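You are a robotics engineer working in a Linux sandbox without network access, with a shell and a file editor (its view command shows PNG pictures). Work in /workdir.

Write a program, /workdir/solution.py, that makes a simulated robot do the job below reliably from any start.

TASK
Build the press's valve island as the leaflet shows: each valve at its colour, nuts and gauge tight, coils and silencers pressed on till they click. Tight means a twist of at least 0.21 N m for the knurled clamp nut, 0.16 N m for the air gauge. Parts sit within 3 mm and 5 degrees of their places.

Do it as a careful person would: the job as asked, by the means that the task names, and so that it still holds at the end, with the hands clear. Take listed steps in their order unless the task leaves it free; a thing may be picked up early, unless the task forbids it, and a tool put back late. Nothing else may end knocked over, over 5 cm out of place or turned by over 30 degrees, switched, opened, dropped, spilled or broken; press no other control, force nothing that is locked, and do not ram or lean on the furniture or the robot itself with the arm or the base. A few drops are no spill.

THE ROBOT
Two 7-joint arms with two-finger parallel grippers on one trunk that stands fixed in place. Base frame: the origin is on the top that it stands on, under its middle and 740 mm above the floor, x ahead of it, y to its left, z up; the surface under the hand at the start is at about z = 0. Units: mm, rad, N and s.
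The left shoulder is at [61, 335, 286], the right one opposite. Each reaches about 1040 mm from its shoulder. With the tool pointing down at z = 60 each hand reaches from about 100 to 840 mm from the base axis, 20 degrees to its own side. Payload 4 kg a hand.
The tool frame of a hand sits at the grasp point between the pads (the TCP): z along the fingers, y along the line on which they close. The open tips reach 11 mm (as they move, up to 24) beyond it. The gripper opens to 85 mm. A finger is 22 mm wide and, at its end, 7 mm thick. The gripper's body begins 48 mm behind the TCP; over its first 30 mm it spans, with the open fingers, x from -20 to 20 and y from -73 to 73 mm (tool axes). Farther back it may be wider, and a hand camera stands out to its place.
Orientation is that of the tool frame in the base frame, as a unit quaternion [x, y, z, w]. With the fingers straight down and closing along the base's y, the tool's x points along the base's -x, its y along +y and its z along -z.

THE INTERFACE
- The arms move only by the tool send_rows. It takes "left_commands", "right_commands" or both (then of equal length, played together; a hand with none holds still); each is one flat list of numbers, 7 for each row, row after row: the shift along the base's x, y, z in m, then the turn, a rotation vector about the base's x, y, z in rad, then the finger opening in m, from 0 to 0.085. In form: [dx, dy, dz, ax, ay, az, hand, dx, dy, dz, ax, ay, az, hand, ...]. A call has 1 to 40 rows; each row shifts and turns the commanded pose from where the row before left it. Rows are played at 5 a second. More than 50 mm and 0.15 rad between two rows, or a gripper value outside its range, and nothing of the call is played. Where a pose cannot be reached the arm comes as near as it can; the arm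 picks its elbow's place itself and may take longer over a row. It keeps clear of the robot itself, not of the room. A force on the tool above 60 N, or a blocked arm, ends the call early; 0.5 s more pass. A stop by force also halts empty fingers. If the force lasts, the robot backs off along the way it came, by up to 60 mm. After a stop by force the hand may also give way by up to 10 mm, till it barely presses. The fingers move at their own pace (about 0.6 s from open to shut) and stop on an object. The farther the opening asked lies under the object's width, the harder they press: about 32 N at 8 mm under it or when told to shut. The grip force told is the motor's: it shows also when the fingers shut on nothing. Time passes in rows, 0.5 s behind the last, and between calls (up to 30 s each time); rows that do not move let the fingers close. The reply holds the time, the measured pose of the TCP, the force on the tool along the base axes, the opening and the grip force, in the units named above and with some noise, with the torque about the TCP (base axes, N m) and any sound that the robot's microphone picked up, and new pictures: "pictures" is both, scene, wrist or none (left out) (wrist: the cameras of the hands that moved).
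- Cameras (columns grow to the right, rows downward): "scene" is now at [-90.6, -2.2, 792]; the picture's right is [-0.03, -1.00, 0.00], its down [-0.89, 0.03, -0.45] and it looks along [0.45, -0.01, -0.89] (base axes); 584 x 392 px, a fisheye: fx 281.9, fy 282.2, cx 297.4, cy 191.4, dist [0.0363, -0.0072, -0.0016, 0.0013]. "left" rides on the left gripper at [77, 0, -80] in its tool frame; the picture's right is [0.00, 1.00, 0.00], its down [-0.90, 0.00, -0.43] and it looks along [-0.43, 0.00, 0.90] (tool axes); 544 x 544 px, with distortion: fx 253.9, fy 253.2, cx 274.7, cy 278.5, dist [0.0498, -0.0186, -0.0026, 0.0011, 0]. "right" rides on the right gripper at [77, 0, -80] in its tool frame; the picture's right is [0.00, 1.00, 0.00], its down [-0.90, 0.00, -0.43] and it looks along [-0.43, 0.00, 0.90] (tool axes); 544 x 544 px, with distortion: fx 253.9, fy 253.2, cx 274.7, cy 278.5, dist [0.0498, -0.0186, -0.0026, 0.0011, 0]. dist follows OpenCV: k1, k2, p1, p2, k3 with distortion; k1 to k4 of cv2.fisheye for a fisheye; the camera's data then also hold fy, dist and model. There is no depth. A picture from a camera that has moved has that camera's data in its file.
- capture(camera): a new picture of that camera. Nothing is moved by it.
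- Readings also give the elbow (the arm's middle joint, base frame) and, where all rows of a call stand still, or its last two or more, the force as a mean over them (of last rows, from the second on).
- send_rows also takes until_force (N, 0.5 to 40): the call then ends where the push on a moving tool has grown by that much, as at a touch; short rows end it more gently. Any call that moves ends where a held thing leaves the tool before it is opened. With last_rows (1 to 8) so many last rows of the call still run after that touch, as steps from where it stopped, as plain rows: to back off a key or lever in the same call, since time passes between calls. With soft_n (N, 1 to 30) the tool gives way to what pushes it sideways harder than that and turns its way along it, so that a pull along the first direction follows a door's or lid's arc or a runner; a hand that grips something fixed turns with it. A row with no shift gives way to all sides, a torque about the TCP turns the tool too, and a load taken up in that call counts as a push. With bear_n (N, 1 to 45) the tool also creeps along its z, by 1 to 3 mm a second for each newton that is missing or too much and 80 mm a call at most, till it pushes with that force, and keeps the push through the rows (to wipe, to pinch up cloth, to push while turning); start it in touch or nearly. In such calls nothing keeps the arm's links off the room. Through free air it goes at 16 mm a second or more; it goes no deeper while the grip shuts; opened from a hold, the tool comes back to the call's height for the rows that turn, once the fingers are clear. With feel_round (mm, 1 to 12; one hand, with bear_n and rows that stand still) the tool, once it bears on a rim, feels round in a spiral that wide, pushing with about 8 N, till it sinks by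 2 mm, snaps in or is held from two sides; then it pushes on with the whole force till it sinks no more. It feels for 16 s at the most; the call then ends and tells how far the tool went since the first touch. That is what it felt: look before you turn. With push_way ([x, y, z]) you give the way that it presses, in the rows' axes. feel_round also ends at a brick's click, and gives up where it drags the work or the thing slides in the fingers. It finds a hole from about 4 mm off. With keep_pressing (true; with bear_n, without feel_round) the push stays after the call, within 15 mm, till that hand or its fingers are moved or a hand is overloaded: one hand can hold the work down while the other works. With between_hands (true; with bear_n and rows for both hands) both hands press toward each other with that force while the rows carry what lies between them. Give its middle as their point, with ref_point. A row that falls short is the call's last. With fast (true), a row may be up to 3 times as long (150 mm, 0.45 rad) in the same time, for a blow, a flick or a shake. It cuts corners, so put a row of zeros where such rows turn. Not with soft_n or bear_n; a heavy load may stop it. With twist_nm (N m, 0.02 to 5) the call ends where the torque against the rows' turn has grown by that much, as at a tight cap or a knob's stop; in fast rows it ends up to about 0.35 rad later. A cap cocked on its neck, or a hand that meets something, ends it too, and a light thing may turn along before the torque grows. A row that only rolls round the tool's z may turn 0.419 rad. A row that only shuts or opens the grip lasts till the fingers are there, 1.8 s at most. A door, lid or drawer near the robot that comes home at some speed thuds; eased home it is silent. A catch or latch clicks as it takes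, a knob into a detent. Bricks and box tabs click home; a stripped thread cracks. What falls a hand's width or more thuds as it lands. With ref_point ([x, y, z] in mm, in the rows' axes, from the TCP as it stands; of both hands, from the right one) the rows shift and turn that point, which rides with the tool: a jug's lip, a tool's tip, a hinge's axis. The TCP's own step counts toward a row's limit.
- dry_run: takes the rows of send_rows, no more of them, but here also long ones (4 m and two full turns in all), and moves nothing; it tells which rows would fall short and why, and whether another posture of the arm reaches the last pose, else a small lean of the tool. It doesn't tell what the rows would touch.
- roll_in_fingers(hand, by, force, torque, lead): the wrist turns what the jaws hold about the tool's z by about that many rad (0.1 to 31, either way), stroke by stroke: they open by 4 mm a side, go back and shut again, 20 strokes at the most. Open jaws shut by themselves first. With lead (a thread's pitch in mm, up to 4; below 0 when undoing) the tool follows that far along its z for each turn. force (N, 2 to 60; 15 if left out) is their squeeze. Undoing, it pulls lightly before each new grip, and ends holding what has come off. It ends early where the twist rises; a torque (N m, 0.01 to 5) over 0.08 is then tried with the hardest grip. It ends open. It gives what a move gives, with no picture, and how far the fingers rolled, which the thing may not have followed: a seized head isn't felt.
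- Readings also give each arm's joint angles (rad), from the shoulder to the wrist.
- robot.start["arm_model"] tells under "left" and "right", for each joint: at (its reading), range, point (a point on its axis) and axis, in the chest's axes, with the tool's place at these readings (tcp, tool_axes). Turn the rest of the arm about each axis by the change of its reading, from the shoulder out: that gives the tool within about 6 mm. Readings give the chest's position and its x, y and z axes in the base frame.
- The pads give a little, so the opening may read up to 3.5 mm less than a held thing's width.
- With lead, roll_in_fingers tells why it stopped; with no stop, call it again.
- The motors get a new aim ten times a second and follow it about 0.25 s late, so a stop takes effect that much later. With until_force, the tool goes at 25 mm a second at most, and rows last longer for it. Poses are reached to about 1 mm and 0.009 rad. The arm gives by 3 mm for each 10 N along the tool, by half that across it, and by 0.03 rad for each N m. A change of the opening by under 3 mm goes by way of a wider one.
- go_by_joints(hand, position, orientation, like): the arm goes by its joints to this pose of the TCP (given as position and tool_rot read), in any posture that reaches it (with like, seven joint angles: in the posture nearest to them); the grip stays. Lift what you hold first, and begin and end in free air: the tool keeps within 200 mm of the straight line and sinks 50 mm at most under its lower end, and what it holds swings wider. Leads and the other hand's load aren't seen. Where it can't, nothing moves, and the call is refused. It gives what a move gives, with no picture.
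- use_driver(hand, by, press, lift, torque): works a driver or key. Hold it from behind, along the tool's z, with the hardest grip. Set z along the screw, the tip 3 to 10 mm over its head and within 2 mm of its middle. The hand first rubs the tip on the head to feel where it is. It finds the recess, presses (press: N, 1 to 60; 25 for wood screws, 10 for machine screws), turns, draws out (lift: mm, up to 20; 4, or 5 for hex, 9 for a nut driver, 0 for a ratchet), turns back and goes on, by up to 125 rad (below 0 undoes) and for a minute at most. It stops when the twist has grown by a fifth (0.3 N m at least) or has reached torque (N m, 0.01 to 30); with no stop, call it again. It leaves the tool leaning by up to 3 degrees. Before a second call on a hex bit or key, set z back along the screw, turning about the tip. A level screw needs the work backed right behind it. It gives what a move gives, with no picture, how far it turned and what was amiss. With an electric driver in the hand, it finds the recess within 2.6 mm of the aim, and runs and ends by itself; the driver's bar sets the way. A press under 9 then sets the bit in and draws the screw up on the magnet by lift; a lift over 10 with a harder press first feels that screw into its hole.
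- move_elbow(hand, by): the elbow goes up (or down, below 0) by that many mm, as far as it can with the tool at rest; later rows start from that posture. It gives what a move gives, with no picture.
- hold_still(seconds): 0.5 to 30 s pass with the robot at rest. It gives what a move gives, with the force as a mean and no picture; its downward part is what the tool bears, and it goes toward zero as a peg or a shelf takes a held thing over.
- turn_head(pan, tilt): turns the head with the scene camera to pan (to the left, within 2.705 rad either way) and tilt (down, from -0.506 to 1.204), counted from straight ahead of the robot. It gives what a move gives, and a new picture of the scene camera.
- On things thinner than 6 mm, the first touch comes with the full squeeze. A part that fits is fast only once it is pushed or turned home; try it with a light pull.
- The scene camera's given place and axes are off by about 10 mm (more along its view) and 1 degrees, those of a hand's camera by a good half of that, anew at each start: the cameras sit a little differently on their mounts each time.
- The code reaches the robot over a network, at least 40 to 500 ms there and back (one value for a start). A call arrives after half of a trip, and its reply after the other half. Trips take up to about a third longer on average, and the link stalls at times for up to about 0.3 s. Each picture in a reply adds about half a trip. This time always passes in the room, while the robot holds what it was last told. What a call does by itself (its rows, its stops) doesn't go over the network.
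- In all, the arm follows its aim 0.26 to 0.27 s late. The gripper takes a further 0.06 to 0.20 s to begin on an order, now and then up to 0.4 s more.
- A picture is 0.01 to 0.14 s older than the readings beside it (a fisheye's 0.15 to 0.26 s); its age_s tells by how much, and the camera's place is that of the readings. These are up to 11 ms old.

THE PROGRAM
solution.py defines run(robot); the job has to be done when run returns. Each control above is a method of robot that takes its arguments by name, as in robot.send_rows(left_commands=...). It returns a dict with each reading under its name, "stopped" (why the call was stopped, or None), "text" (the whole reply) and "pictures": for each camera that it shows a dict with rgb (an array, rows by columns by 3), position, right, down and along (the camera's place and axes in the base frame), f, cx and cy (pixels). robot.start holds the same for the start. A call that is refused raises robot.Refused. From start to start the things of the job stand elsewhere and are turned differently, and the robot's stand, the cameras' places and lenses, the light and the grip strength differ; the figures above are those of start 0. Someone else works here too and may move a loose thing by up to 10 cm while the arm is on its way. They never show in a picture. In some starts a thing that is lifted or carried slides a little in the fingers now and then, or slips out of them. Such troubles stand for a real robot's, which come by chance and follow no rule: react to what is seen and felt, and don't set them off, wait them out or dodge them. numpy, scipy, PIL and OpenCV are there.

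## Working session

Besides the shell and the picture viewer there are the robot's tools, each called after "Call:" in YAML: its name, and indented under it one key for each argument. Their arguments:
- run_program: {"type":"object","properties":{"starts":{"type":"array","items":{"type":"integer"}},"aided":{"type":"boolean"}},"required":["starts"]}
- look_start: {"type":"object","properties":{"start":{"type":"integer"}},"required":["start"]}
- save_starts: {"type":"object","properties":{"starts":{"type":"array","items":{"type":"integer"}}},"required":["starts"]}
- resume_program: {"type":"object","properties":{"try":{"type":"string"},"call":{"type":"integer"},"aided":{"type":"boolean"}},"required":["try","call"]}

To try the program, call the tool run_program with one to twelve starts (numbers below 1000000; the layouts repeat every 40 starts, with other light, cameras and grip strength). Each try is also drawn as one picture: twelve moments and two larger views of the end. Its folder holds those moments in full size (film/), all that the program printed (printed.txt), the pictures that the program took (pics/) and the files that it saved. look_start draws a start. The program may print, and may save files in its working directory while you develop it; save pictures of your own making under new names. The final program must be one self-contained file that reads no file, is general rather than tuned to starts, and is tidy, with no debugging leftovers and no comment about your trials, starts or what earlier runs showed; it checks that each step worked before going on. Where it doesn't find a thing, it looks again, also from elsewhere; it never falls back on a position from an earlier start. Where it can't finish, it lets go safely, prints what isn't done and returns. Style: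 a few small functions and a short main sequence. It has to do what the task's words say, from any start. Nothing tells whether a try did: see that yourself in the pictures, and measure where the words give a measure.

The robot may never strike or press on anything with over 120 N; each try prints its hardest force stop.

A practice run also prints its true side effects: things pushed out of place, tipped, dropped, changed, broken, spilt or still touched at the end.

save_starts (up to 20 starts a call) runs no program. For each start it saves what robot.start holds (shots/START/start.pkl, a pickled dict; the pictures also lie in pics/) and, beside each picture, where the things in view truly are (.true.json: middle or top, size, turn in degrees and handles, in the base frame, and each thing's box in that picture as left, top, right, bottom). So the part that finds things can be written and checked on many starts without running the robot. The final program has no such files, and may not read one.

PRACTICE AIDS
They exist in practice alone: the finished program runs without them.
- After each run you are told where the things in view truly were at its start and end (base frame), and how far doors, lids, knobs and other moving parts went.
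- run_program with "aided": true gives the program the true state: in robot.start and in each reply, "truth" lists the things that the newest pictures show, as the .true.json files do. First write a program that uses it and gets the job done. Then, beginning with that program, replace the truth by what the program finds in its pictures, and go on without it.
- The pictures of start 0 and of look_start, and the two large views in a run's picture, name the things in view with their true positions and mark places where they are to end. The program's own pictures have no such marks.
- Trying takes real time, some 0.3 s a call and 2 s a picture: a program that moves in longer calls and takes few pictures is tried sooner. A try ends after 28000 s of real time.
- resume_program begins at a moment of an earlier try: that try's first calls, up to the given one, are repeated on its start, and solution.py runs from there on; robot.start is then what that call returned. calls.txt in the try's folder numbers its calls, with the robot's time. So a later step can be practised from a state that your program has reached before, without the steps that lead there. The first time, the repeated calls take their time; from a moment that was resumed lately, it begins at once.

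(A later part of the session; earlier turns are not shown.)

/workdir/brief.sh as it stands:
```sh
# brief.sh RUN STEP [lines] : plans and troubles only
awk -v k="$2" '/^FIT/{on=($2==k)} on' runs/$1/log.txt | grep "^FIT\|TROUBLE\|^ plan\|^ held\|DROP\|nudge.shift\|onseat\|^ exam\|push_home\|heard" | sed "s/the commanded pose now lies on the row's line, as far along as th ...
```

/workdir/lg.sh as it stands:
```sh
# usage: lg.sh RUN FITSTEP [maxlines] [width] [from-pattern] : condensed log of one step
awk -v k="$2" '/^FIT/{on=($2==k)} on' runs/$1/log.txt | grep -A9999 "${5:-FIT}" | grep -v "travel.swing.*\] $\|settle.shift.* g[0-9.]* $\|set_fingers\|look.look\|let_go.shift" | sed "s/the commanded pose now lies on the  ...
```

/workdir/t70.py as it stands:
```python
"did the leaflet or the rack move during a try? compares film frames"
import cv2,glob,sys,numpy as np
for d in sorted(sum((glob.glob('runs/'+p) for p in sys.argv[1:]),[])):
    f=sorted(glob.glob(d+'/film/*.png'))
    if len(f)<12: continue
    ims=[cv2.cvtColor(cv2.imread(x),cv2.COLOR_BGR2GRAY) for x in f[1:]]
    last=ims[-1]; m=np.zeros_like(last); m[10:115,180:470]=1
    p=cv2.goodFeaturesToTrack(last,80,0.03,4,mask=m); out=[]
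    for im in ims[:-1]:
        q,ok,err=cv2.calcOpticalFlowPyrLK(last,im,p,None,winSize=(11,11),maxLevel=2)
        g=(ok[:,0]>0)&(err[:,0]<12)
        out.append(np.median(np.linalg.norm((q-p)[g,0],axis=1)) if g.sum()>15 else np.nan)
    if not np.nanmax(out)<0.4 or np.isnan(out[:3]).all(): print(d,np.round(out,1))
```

Call:
run_program:
  starts: [122,123,162,163,131,133,134,135,137,140,141,144]

```text
start 122: the program ran to its end; ended at 1842 s after 485 calls; force stops 0; side effects: none; picture: runs/033_start122/film.png
truly, at the start (base frame, mm): throttle plate middle [480.0, 518.0, 6.0], turned -75.0 degrees; blue valve middle [345.0, 360.0, 24.0], turned -173.0 degrees; throttle plate middle [457.0, 40.0, 6.0], turned 77.0 degrees; red valve middle [432.0, 147.0, 24.0], turned 163.0 degrees; throttle plate middle [546.0, 195.0, 6.0], turned -55.0 degrees; green valve middle [368.0, 439.0, 24.0], turned -96.0 degrees; throttle plate middle [193.0, 400.0, 6.0], turned -81.0 degrees; yellow valve middle [397.0, 230.0, 24.0], turned 156.0 degrees; black clamp bar middle [295.0, 506.0, 5.0], turned 86.0 degrees; black coil middle [142.0, -208.0, 16.0], turned 39.0 degrees; black coil middle [208.0, -297.0, 16.0], turned 111.0 degrees; black coil middle [203.0, -375.0, 16.0], turned 94.0 degrees; black coil middle [258.0, -462.0, 16.0], turned 8.0 degrees; knurled clamp nut middle [475.0, -84.0, 7.0], turned -35.0 degrees; white silencer middle [355.0, -176.0, 8.0], turned 106.0 degrees; knurled clamp nut middle [566.0, -326.0, 7.0], turned -161.0 degrees
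truly, at the end (base frame, mm): throttle plate middle [275.0, -60.0, 40.0], turned 90.0 degrees; blue valve middle [275.0, 60.0, 70.0], turned -90.0 degrees; red valve middle [275.0, 20.0, 70.0], turned -90.0 degrees; throttle plate middle [275.0, 20.0, 40.0], turned -90.0 degrees; green valve middle [275.0, -20.0, 70.0], turned -91.0 degrees; throttle plate middle [274.0, -21.0, 40.0], turned -90.0 degrees; yellow valve middle [275.0, -60.0, 70.0], turned -90.0 degrees; black clamp bar middle [261.0, 1.0, 79.0], turned -90.0 degrees; black coil middle [289.0, 20.0, 90.0], turned 100.0 degrees; black coil middle [289.0, 60.0, 90.0], turned -145.0 degrees; black coil middle [289.0, -60.0, 90.0], turned -179.0 degrees; black coil middle [289.0, -20.0, 90.0], turned 83.0 degrees; knurled clamp nut middle [261.0, 100.0, 91.0], turned -82.0 degrees; white silencer middle [250.0, -158.0, 60.0], turned -135.0 degrees; knurled clamp nut middle [261.0, -100.0, 91.0], turned -36.0 degrees; white silencer middle [300.0, -158.0, 60.0], turned -45.0 degrees
The valve island is built.
18 fitted ['2:#92 it has been moved', '11:#291 it does not sit right', '11:#314 it does not sit right', '14:#368 it slipped out of the fingers', '14:#377 it does not sit right', '15:#420 no hand can get there']
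sim 1842 s, real 1691 s, cpu 85 s, calls 485

start 123: the program ran to its end; ended at 1543 s after 433 calls; force stops 0; side effects: none; picture: runs/033_start123/film.png
truly, at the start (base frame, mm): throttle plate middle [403.0, -64.0, 6.0], turned 122.0 degrees; blue valve middle [280.0, 292.0, 24.0], turned 94.0 degrees; throttle plate middle [341.0, 392.0, 6.0], turned -172.0 degrees; red valve middle [374.0, 254.0, 24.0], turned 87.0 degrees; throttle plate middle [93.0, 204.0, 6.0], turned -171.0 degrees; green valve middle [407.0, 401.0, 24.0], turned 28.0 degrees; throttle plate middle [299.0, 495.0, 6.0], turned -168.0 degrees; yellow valve middle [397.0, 311.0, 24.0], turned 115.0 degrees; black clamp bar middle [544.0, 341.0, 5.0], turned 123.0 degrees; black coil middle [185.0, -257.0, 16.0], turned 80.0 degrees; black coil middle [232.0, -351.0, 16.0], turned -108.0 degrees; black coil middle [310.0, -388.0, 16.0], turned 8.0 degrees; black coil middle [260.0, -403.0, 16.0], turned -35.0 degrees; knurled clamp nut middle [389.0, -124.0, 7.0], turned -27.0 degrees; white silencer middle [449.0, -253.0, 24.0], turned -33.0 degrees; knurled clamp nut middle [525.0, -365.0, 7.0], turned -52.0 degrees
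truly, at the end (base frame, mm): throttle plate middle [276.0, 61.0, 40.0], turned 90.0 degrees; blue valve middle [275.0, 60.0, 70.0], turned -89.0 degrees; throttle plate middle [276.0, -60.0, 40.0], turned 89.0 degrees; red valve middle [275.0, 20.0, 70.0], turned -90.0 degrees; throttle plate middle [276.0, 20.0, 40.0], turned 90.0 degrees; green valve middle [275.0, -20.0, 70.0], turned -90.0 degrees; throttle plate middle [275.0, -20.0, 40.0], turned 90.0 degrees; yellow valve middle [275.0, -60.0, 70.0], turned -90.0 degrees; black clamp bar middle [261.0, 0.0, 79.0], turned 90.0 degrees; black coil middle [289.0, 60.0, 90.0], turned 170.0 degrees; black coil middle [289.0, 20.0, 90.0], turned -32.0 degrees; black coil middle [289.0, -61.0, 90.0], turned 102.0 degrees; black coil middle [289.0, -20.0, 90.0], turned -155.0 degrees; knurled clamp nut middle [261.0, 100.0, 91.0], turned -43.0 degrees; knurled clamp nut middle [261.0, -100.0, 91.0], turned -63.0 degrees; white silencer middle [250.0, -158.0, 60.0], turned -17.0 degrees
The valve island is built.
18 fitted ['13:#331 no hand can get there', '13:#347 no hand can get there']
sim 1543 s, real 1555 s, cpu 95 s, calls 433

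start 162: the program ran to its end; ended at 1487 s after 427 calls; force stops 0; side effects: none; picture: runs/033_start162/film.png
truly, at the start (base frame, mm): throttle plate middle [480.0, 518.0, 6.0], turned -75.0 degrees; blue valve middle [345.0, 360.0, 24.0], turned -173.0 degrees; throttle plate middle [457.0, 40.0, 6.0], turned 77.0 degrees; red valve middle [432.0, 147.0, 24.0], turned 163.0 degrees; throttle plate middle [546.0, 195.0, 6.0], turned -55.0 degrees; green valve middle [368.0, 439.0, 24.0], turned -96.0 degrees; throttle plate middle [193.0, 400.0, 6.0], turned -81.0 degrees; yellow valve middle [397.0, 230.0, 24.0], turned 156.0 degrees; black clamp bar middle [295.0, 506.0, 5.0], turned 86.0 degrees; black coil middle [142.0, -208.0, 16.0], turned 39.0 degrees; black coil middle [208.0, -297.0, 16.0], turned 111.0 degrees; black coil middle [203.0, -375.0, 16.0], turned 94.0 degrees; black coil middle [258.0, -462.0, 16.0], turned 8.0 degrees; knurled clamp nut middle [475.0, -84.0, 7.0], turned -35.0 degrees; white silencer middle [355.0, -176.0, 8.0], turned 106.0 degrees; knurled clamp nut middle [566.0, -326.0, 7.0], turned -161.0 degrees
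truly, at the end (base frame, mm): throttle plate middle [275.0, 20.0, 40.0], turned -90.0 degrees; blue valve middle [275.0, 59.0, 70.0], turned -90.0 degrees; red valve middle [275.0, 19.0, 70.0], turned -90.0 degrees; throttle plate middle [275.0, -20.0, 40.0], turned 90.0 degrees; green valve middle [275.0, -20.0, 70.0], turned -90.0 degrees; throttle plate middle [275.0, -60.0, 40.0], turned 90.0 degrees; yellow valve middle [275.0, -60.0, 70.0], turned -90.0 degrees; black clamp bar middle [261.0, -1.0, 79.0], turned -90.0 degrees; black coil middle [289.0, 59.0, 90.0], turned 39.0 degrees; black coil middle [289.0, 19.0, 90.0], turned -159.0 degrees; black coil middle [289.0, -20.0, 90.0], turned 50.0 degrees; black coil middle [289.0, -60.0, 90.0], turned 83.0 degrees; knurled clamp nut middle [261.0, 100.0, 91.0], turned 25.0 degrees; white silencer middle [250.0, -158.0, 60.0], turned -135.0 degrees; knurled clamp nut middle [261.0, -100.0, 91.0], turned -20.0 degrees; white silencer middle [300.0, -158.0, 60.0], turned -75.0 degrees
The valve island is built.
18 fitted ['9:#224 it has been moved', '11:#292 it does not sit right']
sim 1487 s, real 1431 s, cpu 82 s, calls 427

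start 163: the program ran to its end; ended at 1837 s after 539 calls; force stops 0; side effects: none; picture: runs/033_start163/film.png
truly, at the start (base frame, mm): throttle plate middle [403.0, -64.0, 6.0], turned 122.0 degrees; blue valve middle [280.0, 292.0, 24.0], turned 94.0 degrees; throttle plate middle [342.0, 392.0, 6.0], turned -172.0 degrees; red valve middle [374.0, 254.0, 24.0], turned 87.0 degrees; throttle plate middle [93.0, 204.0, 6.0], turned -171.0 degrees; green valve middle [407.0, 401.0, 24.0], turned 28.0 degrees; throttle plate middle [299.0, 495.0, 6.0], turned -169.0 degrees; yellow valve middle [397.0, 310.0, 24.0], turned 115.0 degrees; black clamp bar middle [544.0, 341.0, 5.0], turned 123.0 degrees; black coil middle [185.0, -257.0, 16.0], turned 80.0 degrees; black coil middle [232.0, -351.0, 16.0], turned -108.0 degrees; black coil middle [310.0, -388.0, 16.0], turned 8.0 degrees; black coil middle [260.0, -403.0, 16.0], turned -35.0 degrees; knurled clamp nut middle [389.0, -125.0, 7.0], turned -27.0 degrees; white silencer middle [449.0, -254.0, 24.0], turned -33.0 degrees; knurled clamp nut middle [525.0, -365.0, 7.0], turned -52.0 degrees
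truly, at the end (base frame, mm): throttle plate middle [276.0, 60.0, 40.0], turned 90.0 degrees; blue valve middle [275.0, 60.0, 70.0], turned -90.0 degrees; red valve middle [276.0, 20.0, 70.0], turned -90.0 degrees; throttle plate middle [274.0, 21.0, 40.0], turned 90.0 degrees; green valve middle [275.0, -20.0, 70.0], turned -90.0 degrees; throttle plate middle [275.0, -20.0, 40.0], turned 90.0 degrees; yellow valve middle [275.0, -61.0, 70.0], turned -90.0 degrees; black clamp bar middle [262.0, 0.0, 79.0], turned 90.0 degrees; black coil middle [289.0, 60.0, 90.0], turned 169.0 degrees; black coil middle [290.0, 20.0, 90.0], turned -64.0 degrees; black coil middle [289.0, -61.0, 90.0], turned 54.0 degrees; black coil middle [289.0, -20.0, 90.0], turned -94.0 degrees; knurled clamp nut middle [261.0, 100.0, 91.0], turned -71.0 degrees; white silencer middle [300.0, -158.0, 60.0], turned 12.0 degrees; knurled clamp nut middle [261.0, -100.0, 91.0], turned 27.0 degrees; white silencer middle [250.0, -158.0, 60.0], turned -18.0 degrees
The valve island is built.
18 fitted ['9:#225 the fingers did not close on it', '9:#237 the fingers did not close on it', '9:#249 the fingers did not close on it', '9:#261 the fingers did not close on it', '9:#273 it has been moved', '9:#282 it has been moved', '9:#300 the fingers did not close on it', '9:#309 the fingers did not close on it', '11:#427 it does not sit right']
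sim 1837 s, real 1695 s, cpu 107 s, calls 539

start 131: the program ran to its end; ended at 1576 s after 495 calls; force stops 0; side effects: none; picture: runs/033_start131/film.png
truly, at the start (base frame, mm): throttle plate middle [190.0, 301.0, 6.0], turned 22.0 degrees; blue valve middle [515.0, 431.0, 24.0], turned 17.0 degrees; throttle plate middle [427.0, 358.0, 6.0], turned -79.0 degrees; red valve middle [289.0, 341.0, 24.0], turned -122.0 degrees; throttle plate middle [367.0, 180.0, 6.0], turned -65.0 degrees; green valve middle [297.0, 536.0, 24.0], turned 91.0 degrees; throttle plate middle [265.0, 410.0, 6.0], turned 173.0 degrees; yellow valve middle [498.0, 270.0, 24.0], turned -110.0 degrees; black clamp bar middle [466.0, 120.0, 5.0], turned 109.0 degrees; black coil middle [281.0, -195.0, 16.0], turned -93.0 degrees; black coil middle [131.0, -271.0, 16.0], turned 154.0 degrees; black coil middle [276.0, -246.0, 16.0], turned -125.0 degrees; black coil middle [159.0, -336.0, 16.0], turned -7.0 degrees; knurled clamp nut middle [485.0, -135.0, 7.0], turned 34.0 degrees; white silencer middle [366.0, -170.0, 24.0], turned -83.0 degrees; knurled clamp nut middle [473.0, -311.0, 7.0], turned -83.0 degrees
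truly, at the end (base frame, mm): blue valve middle [275.0, 110.0, 70.0], turned -89.0 degrees; red valve middle [274.0, 70.0, 70.0], turned -90.0 degrees; green valve middle [275.0, 30.0, 70.0], turned -90.0 degrees; throttle plate middle [275.0, -10.0, 40.0], turned 90.0 degrees; yellow valve middle [275.0, -10.0, 70.0], turned -90.0 degrees; black clamp bar middle [261.0, 50.0, 79.0], turned 90.0 degrees; black coil middle [289.0, 110.0, 90.0], turned -3.0 degrees; black coil middle [289.0, -10.0, 90.0], turned 79.0 degrees; black coil middle [288.0, 70.0, 90.0], turned -10.0 degrees; black coil middle [289.0, 30.0, 90.0], turned -52.0 degrees; knurled clamp nut middle [261.0, 150.0, 91.0], turned 24.0 degrees; white silencer middle [300.0, -108.0, 60.0], turned -83.0 degrees; knurled clamp nut middle [261.0, -50.0, 91.0], turned -108.0 degrees; white silencer middle [250.0, -108.0, 60.0], turned -105.0 degrees; air gauge middle [275.0, 205.0, 54.0], turned 56.0 degrees
The valve island is built.
18 fitted ['0:#79 it does not sit right', '1:#98 it has been moved', '13:#371 no hand can get there', '13:#386 no hand can get there', '13:#400 it slipped out of the fingers']
sim 1576 s, real 1569 s, cpu 94 s, calls 495

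start 133: the program ran to its end; ended at 1613 s after 477 calls; force stops 0; side effects: none; picture: runs/033_start133/film.png
truly, at the start (base frame, mm): throttle plate middle [195.0, 392.0, 6.0], turned -107.0 degrees; blue valve middle [220.0, 480.0, 24.0], turned -29.0 degrees; throttle plate middle [292.0, 590.0, 6.0], turned -58.0 degrees; red valve middle [278.0, 320.0, 24.0], turned 99.0 degrees; throttle plate middle [391.0, 120.0, 6.0], turned 55.0 degrees; yellow valve middle [312.0, 392.0, 24.0], turned -36.0 degrees; black clamp bar middle [416.0, 390.0, 5.0], turned -111.0 degrees; black coil middle [200.0, -159.0, 16.0], turned 134.0 degrees; black coil middle [95.0, -153.0, 16.0], turned -112.0 degrees; black coil middle [112.0, -199.0, 16.0], turned -171.0 degrees; black coil middle [193.0, -272.0, 16.0], turned 53.0 degrees; knurled clamp nut middle [374.0, -82.0, 7.0], turned 61.0 degrees; white silencer middle [385.0, -176.0, 24.0], turned 124.0 degrees; knurled clamp nut middle [417.0, -301.0, 7.0], turned -101.0 degrees; white silencer middle [305.0, -220.0, 28.0], turned -90.0 degrees; air gauge middle [355.0, -265.0, 18.0], turned 157.0 degrees
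truly, at the end (base frame, mm): blue valve middle [225.0, 160.0, 70.0], turned -90.0 degrees; red valve middle [226.0, 120.0, 70.0], turned -90.0 degrees; green valve middle [225.0, 80.0, 70.0], turned -91.0 degrees; throttle plate middle [224.0, 41.0, 40.0], turned -90.0 degrees; yellow valve middle [225.0, 40.0, 70.0], turned -90.0 degrees; black clamp bar middle [212.0, 100.0, 79.0], turned -90.0 degrees; black coil middle [239.0, 160.0, 90.0], turned 89.0 degrees; black coil middle [239.0, 40.0, 90.0], turned -97.0 degrees; black coil middle [240.0, 120.0, 90.0], turned 144.0 degrees; black coil middle [239.0, 79.0, 90.0], turned 83.0 degrees; knurled clamp nut middle [211.0, 200.0, 91.0], turned 128.0 degrees; white silencer middle [250.0, -58.0, 60.0], turned 109.0 degrees; knurled clamp nut middle [211.0, 0.0, 91.0], turned -68.0 degrees; white silencer middle [200.0, -58.0, 60.0], turned -89.0 degrees; air gauge middle [225.0, 255.0, 54.0], turned -76.0 degrees
The valve island is built.
18 fitted ['3:#125 the hand does not get there', '3:#139 no hand can get there', '4:#176 no hand can get there']
sim 1613 s, real 1557 s, cpu 91 s, calls 477

start 134: the program ran to its end; ended at 1637 s after 472 calls; force stops 0; side effects: none; picture: runs/033_start134/film.png
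truly, at the start (base frame, mm): throttle plate middle [247.0, 456.0, 6.0], turned 3.0 degrees; blue valve middle [448.0, 297.0, 24.0], turned -60.0 degrees; throttle plate middle [154.0, 191.0, 6.0], turned 118.0 degrees; red valve middle [381.0, 269.0, 24.0], turned -163.0 degrees; throttle plate middle [425.0, 167.0, 6.0], turned 132.0 degrees; green valve middle [382.0, 589.0, 24.0], turned 121.0 degrees; throttle plate middle [173.0, 288.0, 6.0], turned -102.0 degrees; yellow valve middle [313.0, 435.0, 24.0], turned -64.0 degrees; black clamp bar middle [523.0, 470.0, 5.0], turned 105.0 degrees; black coil middle [162.0, -136.0, 16.0], turned 132.0 degrees; black coil middle [103.0, -201.0, 16.0], turned 8.0 degrees; black coil middle [208.0, -300.0, 16.0], turned 57.0 degrees; black coil middle [183.0, -418.0, 16.0], turned -96.0 degrees; knurled clamp nut middle [411.0, -144.0, 7.0], turned 147.0 degrees; white silencer middle [328.0, -217.0, 24.0], turned 127.0 degrees; knurled clamp nut middle [481.0, -284.0, 7.0], turned -31.0 degrees
truly, at the end (base frame, mm): throttle plate middle [275.0, 29.0, 40.0], turned -90.0 degrees; blue valve middle [275.0, 110.0, 70.0], turned -89.0 degrees; red valve middle [275.0, 69.0, 70.0], turned -90.0 degrees; green valve middle [275.0, 30.0, 70.0], turned -90.0 degrees; throttle plate middle [275.0, -10.0, 40.0], turned -90.0 degrees; yellow valve middle [275.0, -10.0, 70.0], turned -89.0 degrees; black clamp bar middle [261.0, 49.0, 79.0], turned 90.0 degrees; black coil middle [289.0, 69.0, 90.0], turned 117.0 degrees; black coil middle [289.0, 30.0, 90.0], turned 38.0 degrees; black coil middle [289.0, 110.0, 90.0], turned 162.0 degrees; black coil middle [289.0, -10.0, 90.0], turned -81.0 degrees; knurled clamp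 nut middle [261.0, 150.0, 91.0], turned -119.0 degrees; white silencer middle [300.0, -108.0, 60.0], turned 156.0 degrees; knurled clamp nut middle [261.0, -50.0, 91.0], turned 28.0 degrees; white silencer middle [250.0, -108.0, 60.0], turned 165.0 degrees; air gauge middle [275.0, 205.0, 54.0], turned 3.0 degrees
The valve island is built.
18 fitted ['6:#176 it slipped out of the fingers', '6:#187 no hand can get there', '6:#203 no hand can get there', '11:#351 it does not sit right', '13:#385 no hand can get there']
sim 1637 s, real 1672 s, cpu 93 s, calls 470

start 135: the program ran to its end; ended at 1606 s after 413 calls; force stops 0; side effects: none; picture: runs/033_start135/film.png
truly, at the start (base frame, mm): throttle plate middle [75.0, 234.0, 6.0], turned -58.0 degrees; blue valve middle [218.0, 190.0, 24.0], turned 134.0 degrees; throttle plate middle [471.0, 26.0, 6.0], turned 117.0 degrees; red valve middle [296.0, 113.0, 24.0], turned 6.0 degrees; throttle plate middle [176.0, 331.0, 6.0], turned 133.0 degrees; green valve middle [352.0, 276.0, 24.0], turned -10.0 degrees; throttle plate middle [489.0, -45.0, 6.0], turned -130.0 degrees; yellow valve middle [369.0, 107.0, 24.0], turned -69.0 degrees; black clamp bar middle [533.0, 190.0, 5.0], turned 65.0 degrees; black coil middle [165.0, -283.0, 16.0], turned -12.0 degrees; black coil middle [247.0, -398.0, 16.0], turned -139.0 degrees; black coil middle [286.0, -536.0, 16.0], turned -65.0 degrees; knurled clamp nut middle [428.0, -365.0, 7.0], turned 149.0 degrees; white silencer middle [304.0, -393.0, 24.0], turned -45.0 degrees; knurled clamp nut middle [513.0, -415.0, 7.0], turned -115.0 degrees; white silencer middle [309.0, -483.0, 24.0], turned -66.0 degrees
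truly, at the end (base frame, mm): blue valve middle [275.0, -90.0, 70.0], turned -90.0 degrees; red valve middle [275.0, -130.0, 70.0], turned -90.0 degrees; throttle plate middle [276.0, -209.0, 40.0], turned -90.0 degrees; green valve middle [276.0, -170.0, 70.0], turned -90.0 degrees; yellow valve middle [276.0, -210.0, 70.0], turned -90.0 degrees; black clamp bar middle [261.0, -149.0, 79.0], turned 90.0 degrees; black coil middle [290.0, -170.0, 90.0], turned -72.0 degrees; black coil middle [290.0, -210.0, 90.0], turned -161.0 degrees; black coil middle [289.0, -130.0, 90.0], turned -34.0 degrees; black coil middle [289.0, -90.0, 90.0], turned 71.0 degrees; knurled clamp nut middle [261.0, -50.0, 91.0], turned -106.0 degrees; white silencer middle [300.0, -308.0, 60.0], turned -45.0 degrees; knurled clamp nut middle [261.0, -250.0, 91.0], turned -131.0 degrees; white silencer middle [250.0, -308.0, 60.0], turned -36.0 degrees; air gauge middle [275.0, 5.0, 54.0], turned -72.0 degrees
The valve island is built.
18 fitted ['0:#75 it does not sit right']
sim 1606 s, real 1487 s, cpu 76 s, calls 413

start 137: the program ran to its end; ended at 1710 s after 509 calls; force stops 0; side effects: none; picture: runs/033_start137/film.png
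truly, at the start (base frame, mm): throttle plate middle [540.0, 502.0, 6.0], turned 45.0 degrees; blue valve middle [378.0, 444.0, 24.0], turned -27.0 degrees; throttle plate middle [383.0, 127.0, 6.0], turned 3.0 degrees; red valve middle [424.0, 239.0, 24.0], turned 178.0 degrees; throttle plate middle [142.0, 47.0, 6.0], turned -50.0 degrees; green valve middle [502.0, 373.0, 24.0], turned 100.0 degrees; throttle plate middle [169.0, 352.0, 6.0], turned -147.0 degrees; yellow valve middle [417.0, 321.0, 24.0], turned -149.0 degrees; black clamp bar middle [304.0, 410.0, 5.0], turned -85.0 degrees; black coil middle [376.0, -160.0, 16.0], turned 76.0 degrees; black coil middle [113.0, -260.0, 16.0], turned 65.0 degrees; black coil middle [77.0, -161.0, 16.0], turned 101.0 degrees; black coil middle [319.0, -419.0, 16.0], turned -121.0 degrees; knurled clamp nut middle [544.0, -183.0, 7.0], turned 46.0 degrees; white silencer middle [400.0, -210.0, 8.0], turned 86.0 degrees; knurled clamp nut middle [483.0, -206.0, 7.0], turned 151.0 degrees
truly, at the end (base frame, mm): throttle plate middle [276.0, 70.0, 40.0], turned -90.0 degrees; blue valve middle [275.0, 109.0, 70.0], turned -90.0 degrees; throttle plate middle [275.0, 30.0, 40.0], turned -90.0 degrees; red valve middle [275.0, 70.0, 70.0], turned -90.0 degrees; green valve middle [275.0, 30.0, 70.0], turned -90.0 degrees; throttle plate middle [275.0, -10.0, 40.0], turned -90.0 degrees; yellow valve middle [275.0, -9.0, 70.0], turned -90.0 degrees; black clamp bar middle [261.0, 50.0, 79.0], turned -90.0 degrees; black coil middle [289.0, 109.0, 90.0], turned 32.0 degrees; black coil middle [289.0, -9.0, 90.0], turned -25.0 degrees; black coil middle [289.0, 70.0, 90.0], turned 28.0 degrees; black coil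 middle [289.0, 30.0, 90.0], turned -16.0 degrees; knurled clamp nut middle [261.0, -50.0, 91.0], turned -67.0 degrees; white silencer middle [250.0, -108.0, 60.0], turned -120.0 degrees; knurled clamp nut middle [261.0, 150.0, 91.0], turned 167.0 degrees; white silencer middle [300.0, -108.0, 60.0], turned -75.0 degrees
The valve island is built.
18 fitted ['0:#72 it does not sit right', '3:#123 it has been moved', '4:#150 the robot refused: it found no way there', '4:#162 no hand can get there', '6:#215 it slipped out of the fingers', '6:#231 no hand can get there', '6:#247 no hand can get there']
sim 1710 s, real 1677 s, cpu 105 s, calls 506

start 140: the program ran to its end; ended at 2159 s after 473 calls; force stops 0; side effects: none; picture: runs/033_start140/film.png
truly, at the start (base frame, mm): throttle plate middle [384.0, 389.0, 6.0], turned -91.0 degrees; blue valve middle [312.0, 451.0, 24.0], turned 169.0 degrees; throttle plate middle [431.0, 312.0, 6.0], turned -2.0 degrees; red valve middle [244.0, 413.0, 24.0], turned 136.0 degrees; throttle plate middle [115.0, 620.0, 6.0], turned 153.0 degrees; throttle plate middle [368.0, 609.0, 6.0], turned -18.0 degrees; yellow valve middle [322.0, 531.0, 24.0], turned -92.0 degrees; black clamp bar middle [559.0, 433.0, 5.0], turned 12.0 degrees; black coil middle [146.0, -26.0, 16.0], turned 32.0 degrees; black coil middle [177.0, -155.0, 16.0], turned 19.0 degrees; black coil middle [283.0, -190.0, 16.0], turned 43.0 degrees; black coil middle [204.0, -262.0, 16.0], turned -23.0 degrees; knurled clamp nut middle [300.0, -102.0, 7.0], turned 110.0 degrees; white silencer middle [433.0, 23.0, 24.0], turned 150.0 degrees; knurled clamp nut middle [455.0, -179.0, 7.0], turned -31.0 degrees; white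 silencer middle [386.0, -168.0, 24.0], turned -108.0 degrees
truly, at the end (base frame, mm): blue valve middle [275.0, 210.0, 70.0], turned -89.0 degrees; red valve middle [275.0, 170.0, 70.0], turned -90.0 degrees; green valve middle [275.0, 131.0, 70.0], turned -90.0 degrees; throttle plate middle [276.0, 90.0, 40.0], turned -90.0 degrees; yellow valve middle [276.0, 89.0, 70.0], turned -90.0 degrees; black clamp bar middle [262.0, 149.0, 79.0], turned -90.0 degrees; black coil middle [289.0, 210.0, 90.0], turned 32.0 degrees; black coil middle [290.0, 89.0, 90.0], turned 79.0 degrees; black coil middle [289.0, 170.0, 90.0], turned 149.0 degrees; black coil middle [289.0, 130.0, 90.0], turned -8.0 degrees; knurled clamp nut middle [261.0, 50.0, 91.0], turned 82.0 degrees; white silencer middle [300.0, -8.0, 60.0], turned -135.0 degrees; knurled clamp nut middle [261.0, 250.0, 91.0], turned -32.0 degrees; white silencer middle [250.0, -8.0, 60.0], turned -152.0 degrees; air gauge middle [275.0, 305.0, 54.0], turned 53.0 degrees
The valve island is built.
18 fitted ['11:#303 it does not sit right', '11:#313 it does not sit right', '11:#326 it does not sit right', '11:#338 it does not sit right', '11:#349 it does not sit right', '16:#435 it slipped out of the fingers']
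sim 2159 s, real 2265 s, cpu 90 s, calls 473

start 141: the program ran to its end; ended at 1511 s after 458 calls; force stops 0; side effects: none; picture: runs/033_start141/film.png
truly, at the start (base frame, mm): throttle plate middle [433.0, 101.0, 6.0], turned 89.0 degrees; blue valve middle [544.0, 498.0, 24.0], turned -148.0 degrees; throttle plate middle [87.0, 561.0, 6.0], turned 26.0 degrees; red valve middle [428.0, 309.0, 24.0], turned -93.0 degrees; throttle plate middle [181.0, 327.0, 6.0], turned -165.0 degrees; green valve middle [511.0, 572.0, 24.0], turned -91.0 degrees; throttle plate middle [178.0, 607.0, 6.0], turned -115.0 degrees; yellow valve middle [289.0, 532.0, 24.0], turned -75.0 degrees; black clamp bar middle [208.0, 463.0, 5.0], turned 178.0 degrees; black coil middle [238.0, -115.0, 16.0], turned -143.0 degrees; black coil middle [287.0, -160.0, 16.0], turned -167.0 degrees; black coil middle [176.0, -171.0, 16.0], turned -84.0 degrees; black coil middle [167.0, -302.0, 16.0], turned 88.0 degrees; knurled clamp nut middle [417.0, -13.0, 7.0], turned 69.0 degrees; white silencer middle [468.0, -29.0, 24.0], turned -74.0 degrees; knurled clamp nut middle [639.0, -77.0, 7.0], turned 78.0 degrees
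truly, at the end (base frame, mm): blue valve middle [276.0, 210.0, 70.0], turned -90.0 degrees; throttle plate middle [275.0, 90.0, 40.0], turned -90.0 degrees; red valve middle [275.0, 170.0, 70.0], turned -90.0 degrees; green valve middle [274.0, 129.0, 70.0], turned -90.0 degrees; yellow valve middle [275.0, 90.0, 70.0], turned -90.0 degrees; black clamp bar middle [262.0, 151.0, 79.0], turned 90.0 degrees; black coil middle [289.0, 170.0, 90.0], turned -129.0 degrees; black coil middle [290.0, 210.0, 90.0], turned -167.0 degrees; black coil middle [288.0, 129.0, 90.0], turned 7.0 degrees; black coil middle [289.0, 90.0, 90.0], turned -2.0 degrees; knurled clamp nut middle [261.0, 250.0, 91.0], turned 95.0 degrees; white silencer middle [250.0, -8.0, 60.0], turned -74.0 degrees; knurled clamp nut middle [261.0, 50.0, 91.0], turned 139.0 degrees; white silencer middle [300.0, -8.0, 60.0], turned -71.0 degrees; air gauge middle [275.0, 305.0, 54.0], turned 153.0 degrees
The valve island is built.
18 fitted ['5:#158 no hand can get there', '10:#274 it has been moved', '15:#406 the robot refused: it found no way there']
sim 1511 s, real 1490 s, cpu 82 s, calls 455

start 144: the program ran to its end; ended at 1698 s after 498 calls; force stops 0; side effects: none; picture: runs/033_start144/film.png
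truly, at the start (base frame, mm): throttle plate middle [340.0, -18.0, 6.0], turned -167.0 degrees; blue valve middle [199.0, 442.0, 24.0], turned -160.0 degrees; throttle plate middle [207.0, 663.0, 6.0], turned 105.0 degrees; red valve middle [422.0, 199.0, 24.0], turned -29.0 degrees; throttle plate middle [112.0, 543.0, 6.0], turned 124.0 degrees; green valve middle [366.0, 491.0, 24.0], turned -125.0 degrees; throttle plate middle [27.0, 196.0, 6.0], turned -27.0 degrees; yellow valve middle [349.0, 403.0, 24.0], turned -107.0 degrees; black clamp bar middle [459.0, 493.0, 5.0], turned -80.0 degrees; black coil middle [87.0, -102.0, 16.0], turned -151.0 degrees; black coil middle [159.0, -167.0, 16.0], turned -80.0 degrees; black coil middle [239.0, -194.0, 16.0], turned -40.0 degrees; black coil middle [183.0, -413.0, 16.0], turned 87.0 degrees; knurled clamp nut middle [455.0, -45.0, 7.0], turned 44.0 degrees; white silencer middle [343.0, -88.0, 24.0], turned -76.0 degrees; knurled clamp nut middle [472.0, -263.0, 7.0], turned -70.0 degrees
truly, at the end (base frame, mm): blue valve middle [225.0, 160.0, 70.0], turned -91.0 degrees; red valve middle [225.0, 120.0, 70.0], turned -90.0 degrees; green valve middle [225.0, 80.0, 70.0], turned -90.0 degrees; throttle plate middle [225.0, 40.0, 40.0], turned 90.0 degrees; yellow valve middle [224.0, 40.0, 70.0], turned -90.0 degrees; black clamp bar middle [211.0, 100.0, 79.0], turned -90.0 degrees; black coil middle [239.0, 80.0, 90.0], turned -150.0 degrees; black coil middle [239.0, 120.0, 90.0], turned -19.0 degrees; black coil middle [239.0, 160.0, 90.0], turned -101.0 degrees; black coil middle [238.0, 40.0, 90.0], turned -34.0 degrees; knurled clamp nut middle [211.0, 0.0, 91.0], turned 61.0 degrees; white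 silencer middle [200.0, -58.0, 60.0], turned -105.0 degrees; knurled clamp nut middle [211.0, 200.0, 91.0], turned 19.0 degrees; white silencer middle [250.0, -58.0, 60.0], turned -117.0 degrees; air gauge middle [225.0, 255.0, 54.0], turned 111.0 degrees
The valve island is built.
18 fitted ['0:#55 it has been moved', '0:#73 the arm stopped on its way', '0:#109 it does not sit right', '8:#286 it slipped out of the fingers']
sim 1698 s, real 1647 s, cpu 95 s, calls 498
```

```bash
cd /workdir; cp -r src src_033; python3 t70.py '033_*'; sh brief.sh 033_start163 9 50; grep -n "#22[3-5] \|#237 " runs/033_start163/log.txt | cut -c1-150; echo; grep "#7[0-4] " runs/033_start144/log.txt | cut -c1-260; grep -B7 "hand does not get" runs/033_start133/log.txt | cut -c1-220; grep -h "leant\|blocked" runs/033_*/log.txt | cut -c1-200
```

```text
FIT 9 bar call 216 t 658
 plan bar (546.6 343.8 4.7 y123 t14) q0.88 left w 18 (541.8 338.5 33.1 y126 t-18)
 exam (544.4 342.1 4.7 y122 t14) q0.80 moved [-2.2, -1.7, 0.0]
TROUBLE Blocked the fingers did not close on it
 plan bar (545.9 350.0 4.7 y123 t14) q0.71 left w 18 (541.1 344.7 33.1 y-53 t-18)
 exam (546.3 346.7 4.7 y122 t14) q0.66 moved [0.4, -3.3, 0.0]
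TROUBLE Blocked the fingers did not close on it
 plan bar (551.6 351.8 4.7 y124 t14) q0.79 left w 18 (546.9 346.4 33.1 y-52 t-18)
 exam (551.1 349.5 4.7 y123 t14) q0.64 moved [-0.5, -2.3, 0.0]
TROUBLE Blocked the fingers did not close on it
 plan bar (555.3 354.8 4.7 y125 t14) q0.77 left w 18 (550.7 349.3 33.1 y129 t-18)
 exam (553.0 352.9 4.7 y124 t14) q0.70 moved [-2.4, -1.8, 0.0]
TROUBLE Blocked the fingers did not close on it
 plan bar (558.9 360.2 18.7 y125 t-23) q0.90 left w 18 (564.1 364.2 34.3 y125 t-23)
 exam (559.8 360.8 18.7 y126 t-23) q0.38 moved [0.9, 0.6, 0.0]
TROUBLE Blocked it has been moved
 plan bar (558.8 360.1 18.7 y125 t-23) q0.88 left w 18 (564.0 364.1 34.3 y-55 t-23)
 exam (559.6 360.7 18.7 y126 t-23) q0.33 moved [0.8, 0.5, -0.0]
TROUBLE Blocked it has been moved
 plan bar (561.6 348.9 13.3 y125 t15) q0.69 left w 18 (570.9 344.5 40.7 y122 t-28)
 exam (562.8 350.8 13.3 y123 t15) q0.55 moved [1.1, 1.8, 0.0]
TROUBLE Blocked the fingers did not close on it
 plan bar (559.9 352.9 13.3 y124 t15) q0.74 left w 18 (533.7 400.5 49.6 y124 t-15)
 exam (560.5 353.6 13.3 y122 t15) q0.57 moved [0.5, 0.6, 0.0]
TROUBLE Blocked the fingers did not close on it
 plan bar (561.7 357.4 6.6 y125 t29) q0.91 NO GRASP
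   #321 952s l nudge.shift n16 until=6 (523.9 417.9 28.3 y150 t-1) F[0, 0, -1] g10.3 
   #322 953s l nudge.shift n1  (520.9 422.8 28.0 y150 t-0) F[0, -1, 1] g10.3 
 plan bar (565.8 346.8 6.6 y124 t29) q0.60 NO GRASP
   #331 986s l nudge.shift n15 until=6 (527.2 409.4 28.6 y-75 t-0) F[0, 0, 0] g9.7 
   #332 987s l nudge.shift n1  (525.4 414.5 28.7 y-75 t-0) F[0, -1, 0] g8.9 
 plan bar (590.0 303.6 16.1 y125 t-33) q0.81 NO GRASP
   #341 1014s l nudge.shift n15 until=6 (575.0 287.2 25.7 y75 t-0) F[-1, 0, 0] g10.6 
   #342 1015s l nudge.shift n1  (579.6 291.8 26.1 y75 t-0) F[1, 0, 0] g10.6 
 plan bar (552.0 274.9 0.1 y141 t0) q0.71 left w 18 (552.0 274.9 27.1 y141 t-0)
 exam (552.0 275.0 0.1 y140 t0) q0.62 moved [0.1, 0.1, 0.0]
 held (261.4 0.2 125.1 y90 t0) q0.85 in hand [0.1, 0.1, 22.1]
   #360 1076s l push_home.shift n20 until=4 (261.3 -0.9 101.3 y90 t-0) F[-1, 0, 1] g18.1 TOUCH
 held (261.5 -0.7 74.2 y90 t0) q0.87 in hand [0.1, 0.2, 22.1]
 onseat [0, 0, 0.1]
310:   #223 685s l look.look n2  (542.3 338.8 33.5 y127 t-18) F[0, 0, 0] g27.8  PIC
312:   #224 686s l settle.shift n1 until=5 (539.1 336.7 33.2 y125 t-18) F[-1, 0, 0] g27.8 
313:   #225 687s l grip.set_fingers n3  (539.0 336.5 33.5 y125 t-18) F[0, 0, 0] g9.2 
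330:   #237 717s l grip.set_fingers n3  (541.9 341.0 33.6 y-54 t-18) F[0, 0, 1] g7.5 

   #70 249s l grip.set_fingers n3  (146.0 -265.8 38.7 y-46 t-33) F[1, 0, 1] g39.8 
   #71 251s l rise.shift n5  (143.2 -264.2 162.4 y-45 t-33) F[-1, 0, -1] g39.8 
   #72 252s l settle.shift n1  (159.0 -250.1 163.8 y-46 t-33) F[0, 1, 0] g39.8 
   #73 256s l travel.swing n0  (200.6 -17.8 124.1 y-40 t-39) F[-4, 0, 0] g39.8 q[0.6, 0.8, -0.4, 1.7, -0.2, 1.2, -0.2] ked (hand on something outside); the commanded pose is now the measured one['stops so far: 1']
   #74 257s l rise.shift n2  (202.0 -19.3 163.4 y-40 t-38) F[1, 1, 0] g39.8 ['stops so far: 1']
 seen bar 415,389 t0 q0.93; greenV 179,602 t0 q0.94; plate 79,419 t0 q0.99; yellowV 311,392 t0 q1.00; plate 194,391 t0 q1.00; blueV 219,479 t0 q0.95
 plan throttle plate (194.4 391.1 0.1 y73 t0) q1.00 right w 56 (193.7 388.8 24.5 y73 t-15)
   #121 442s r settle.shift n25 until=5 (193.3 387.9 39.8 y73 t-15) F[0, 0, 1] g66.3 ['right hand out of reach, approached as far as the arm can: row 23 (row 23: the arm would meet the other arm; s']
   #122 443s r settle.shift n4 until=5 (193.3 387.9 39.9 y73 t-15) F[0, -1, -1] g66.3 ['right hand out of reach, approached as far as the arm can: row 1 (row 1: the arm would meet the other arm; sho']
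   #123 444s r settle.shift n4 until=5 (193.3 387.9 39.8 y73 t-15) F[0, 0, 0] g66.3 ['right hand out of reach, approached as far as the arm can: row 1 (row 1: the arm would meet the other arm; sho']
   #124 445s r settle.shift n4 until=5 (193.3 387.9 39.8 y73 t-15) F[1, 0, 0] g66.3 ['right hand out of reach, approached as far as the arm can: row 1 (row 1: the arm would meet the other arm; sho']
   #125 445s r settle.shift n4 until=5 (193.3 387.9 39.8 y73 t-15) F[1, 0, 0] g66.3 ['right hand out of reach, approached as far as the arm can: row 1 (row 1: the arm would meet the other arm; sho']
TROUBLE Blocked the hand does not get there
```

```bash
cd /workdir; sh lg.sh 033_start140 11 90 250 | grep -v "^ seen\|^ plan\|lift_elbow\|rise.shift\|unwind" | sed 's/screw_home.screw n0//'; sh lg.sh 033_start122 11 90 250 | grep -v "^ seen\|^ plan\|lift_elbow\|rise.shift\|unwind" | sed 's/screw_home.screw n0//'; sh brief.sh 033_start122 14
```

```text
FIT 11 clamp nut call 271 t 907
 exam (299.7 -102.1 0.1 y0 t0) q0.96 moved [-0.0, -0.1, 0.0]
 held (261.7 49.8 125.0 y-0 t0) q0.99 in hand [-0.1, -0.0, 20.3]
   #282 931s r push_home.shift n13 until=4 (260.9 50.0 118.6 y-30 t-0) F[0, 0, 1] g27.5 TOUCH
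 held (260.9 50.1 91.2 y-0 t0) q1.00 in hand [-0.0, -0.0, 20.4]
   #284 978s r  by=10.0  (261.0 49.5 117.3 y-63 t-0) F[-1, 0, 0] g41.6 q[1.3, 0.5, 0.3, 1.9, -0.2, 0.8, -2.0] ['fingers rolled: 10.001', 'strokes: 5']
   #285 1024s r  by=10.0  (260.9 49.9 116.3 y-97 t-0) F[0, 0, 1] g41.6 q[1.4, 0.6, 0.5, 1.9, -0.4, 0.8, -2.4] ['fingers rolled: 10.001', 'strokes: 4']
   #287 1071s r  by=10.0  (261.4 50.3 112.5 y-130 t-0) F[0, 0, 0] g41.6 q[1.5, 0.6, 0.6, 1.9, -0.5, 0.8, -2.9] ['fingers rolled: 10.001', 'strokes: 4']
   #289 1136s r  by=10.0  (260.5 50.1 110.9 y-51 t-1) F[-1, 1, 0] g41.6 q[1.3, 0.5, 0.2, 1.9, -0.2, 0.8, -1.8] ['fingers rolled: 8.988', 'strokes: 6']
   #291 1182s r  by=10.0  (261.1 50.1 111.1 y1 t-0) F[0, 0, 0] g41.6 q[1.1, 0.5, -0.0, 1.8, 0.0, 0.8, -1.1]  torque asked for['fingers rolled: 5.411', 'strokes: 5']
 onseat [0, 0, -0.7]
FIT 11 clamp nut call 271 t 999
 exam (566.1 -326.3 0.1 y0 t0) q0.97 moved [0.1, -0.2, 0.0]
 held (261.0 -100.2 125.2 y150 t0) q1.00 in hand [2.6, -0.1, 23.1]
   #285 1043s r push_home.shift n13 until=4 (263.4 -97.6 121.3 y45 t-15) F[0, 1, 1] g28.1 TOUCH
 held (260.9 -99.9 91.3 y150 t0) q1.00 in hand [2.7, -0.1, 23.1]
 onseat [0, 0, 6.9]
TROUBLE Failed it does not sit right
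   #295 1096s r  by=10.0  (261.2 -100.1 116.7 y177 t-0) F[1, -1, 0] g41.4 q[1.8, 0.7, 1.4, 2.3, -0.8, 0.9, -3.1] ['fingers rolled: 10.001', 'strokes: 4']
   #297 1154s r  by=10.0  (260.5 -100.0 114.9 y-36 t-0) F[0, 0, 0] g41.4 q[1.4, 0.4, 0.8, 2.3, -0.4, 0.7, -1.0] ['fingers rolled: 10.001', 'strokes: 5']
   #299 1203s r  by=10.0  (260.9 -100.4 113.0 y-69 t-0) F[0, 0, 0] g41.4 q[1.5, 0.4, 0.9, 2.3, -0.5, 0.7, -1.4] ['fingers rolled: 10.001', 'strokes: 5']
   #301 1259s r  by=10.0  (261.1 -100.0 111.3 y-123 t-1) F[-1, 0, 1] g41.2 q[1.8, 0.6, 1.3, 2.3, -0.8, 0.9, -2.1]  torque asked for['fingers rolled: 7.854', 'strokes: 6']
 onseat [0, 0, -0.7]
FIT 14 coil call 361 t 1470
 plan coil (202.7 -375.3 0.0 y0 t0) q1.00 left w 22 (203.6 -371.9 36.8 y75 t-15)
 exam (202.6 -375.3 0.0 y0 t0) q0.90 moved [-0.0, 0.1, 0.0]
   #368 1493s l travel.swing n0  (289.4 -149.5 154.9 y-3 t-15) F[0, 0, 0] g12.1 q[1.0, 0.8, -0.1, 1.3, -0.2, 1.3, -0.9] ): the held thing le
TROUBLE Lost it slipped out of the fingers
 onseat None
TROUBLE Failed it does not sit right
 plan coil (257.9 -461.7 0.0 y0 t0) q1.00 right w 22 (261.0 -463.5 36.8 y-30 t-15)
 exam (258.2 -461.5 0.0 y0 t0) q0.90 moved [0.3, 0.2, 0.0]
 held (289.1 -20.3 125.1 y75 t0) q0.89 in hand [2.5, -0.0, 20.6]
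   #395 1585s r push_home.shift n19 until=4 (291.1 -18.3 110.8 y45 t-15) F[1, 0, -2] g21.7 TOUCH['heard: snap']
 onseat [0, 0, 0.1]
```

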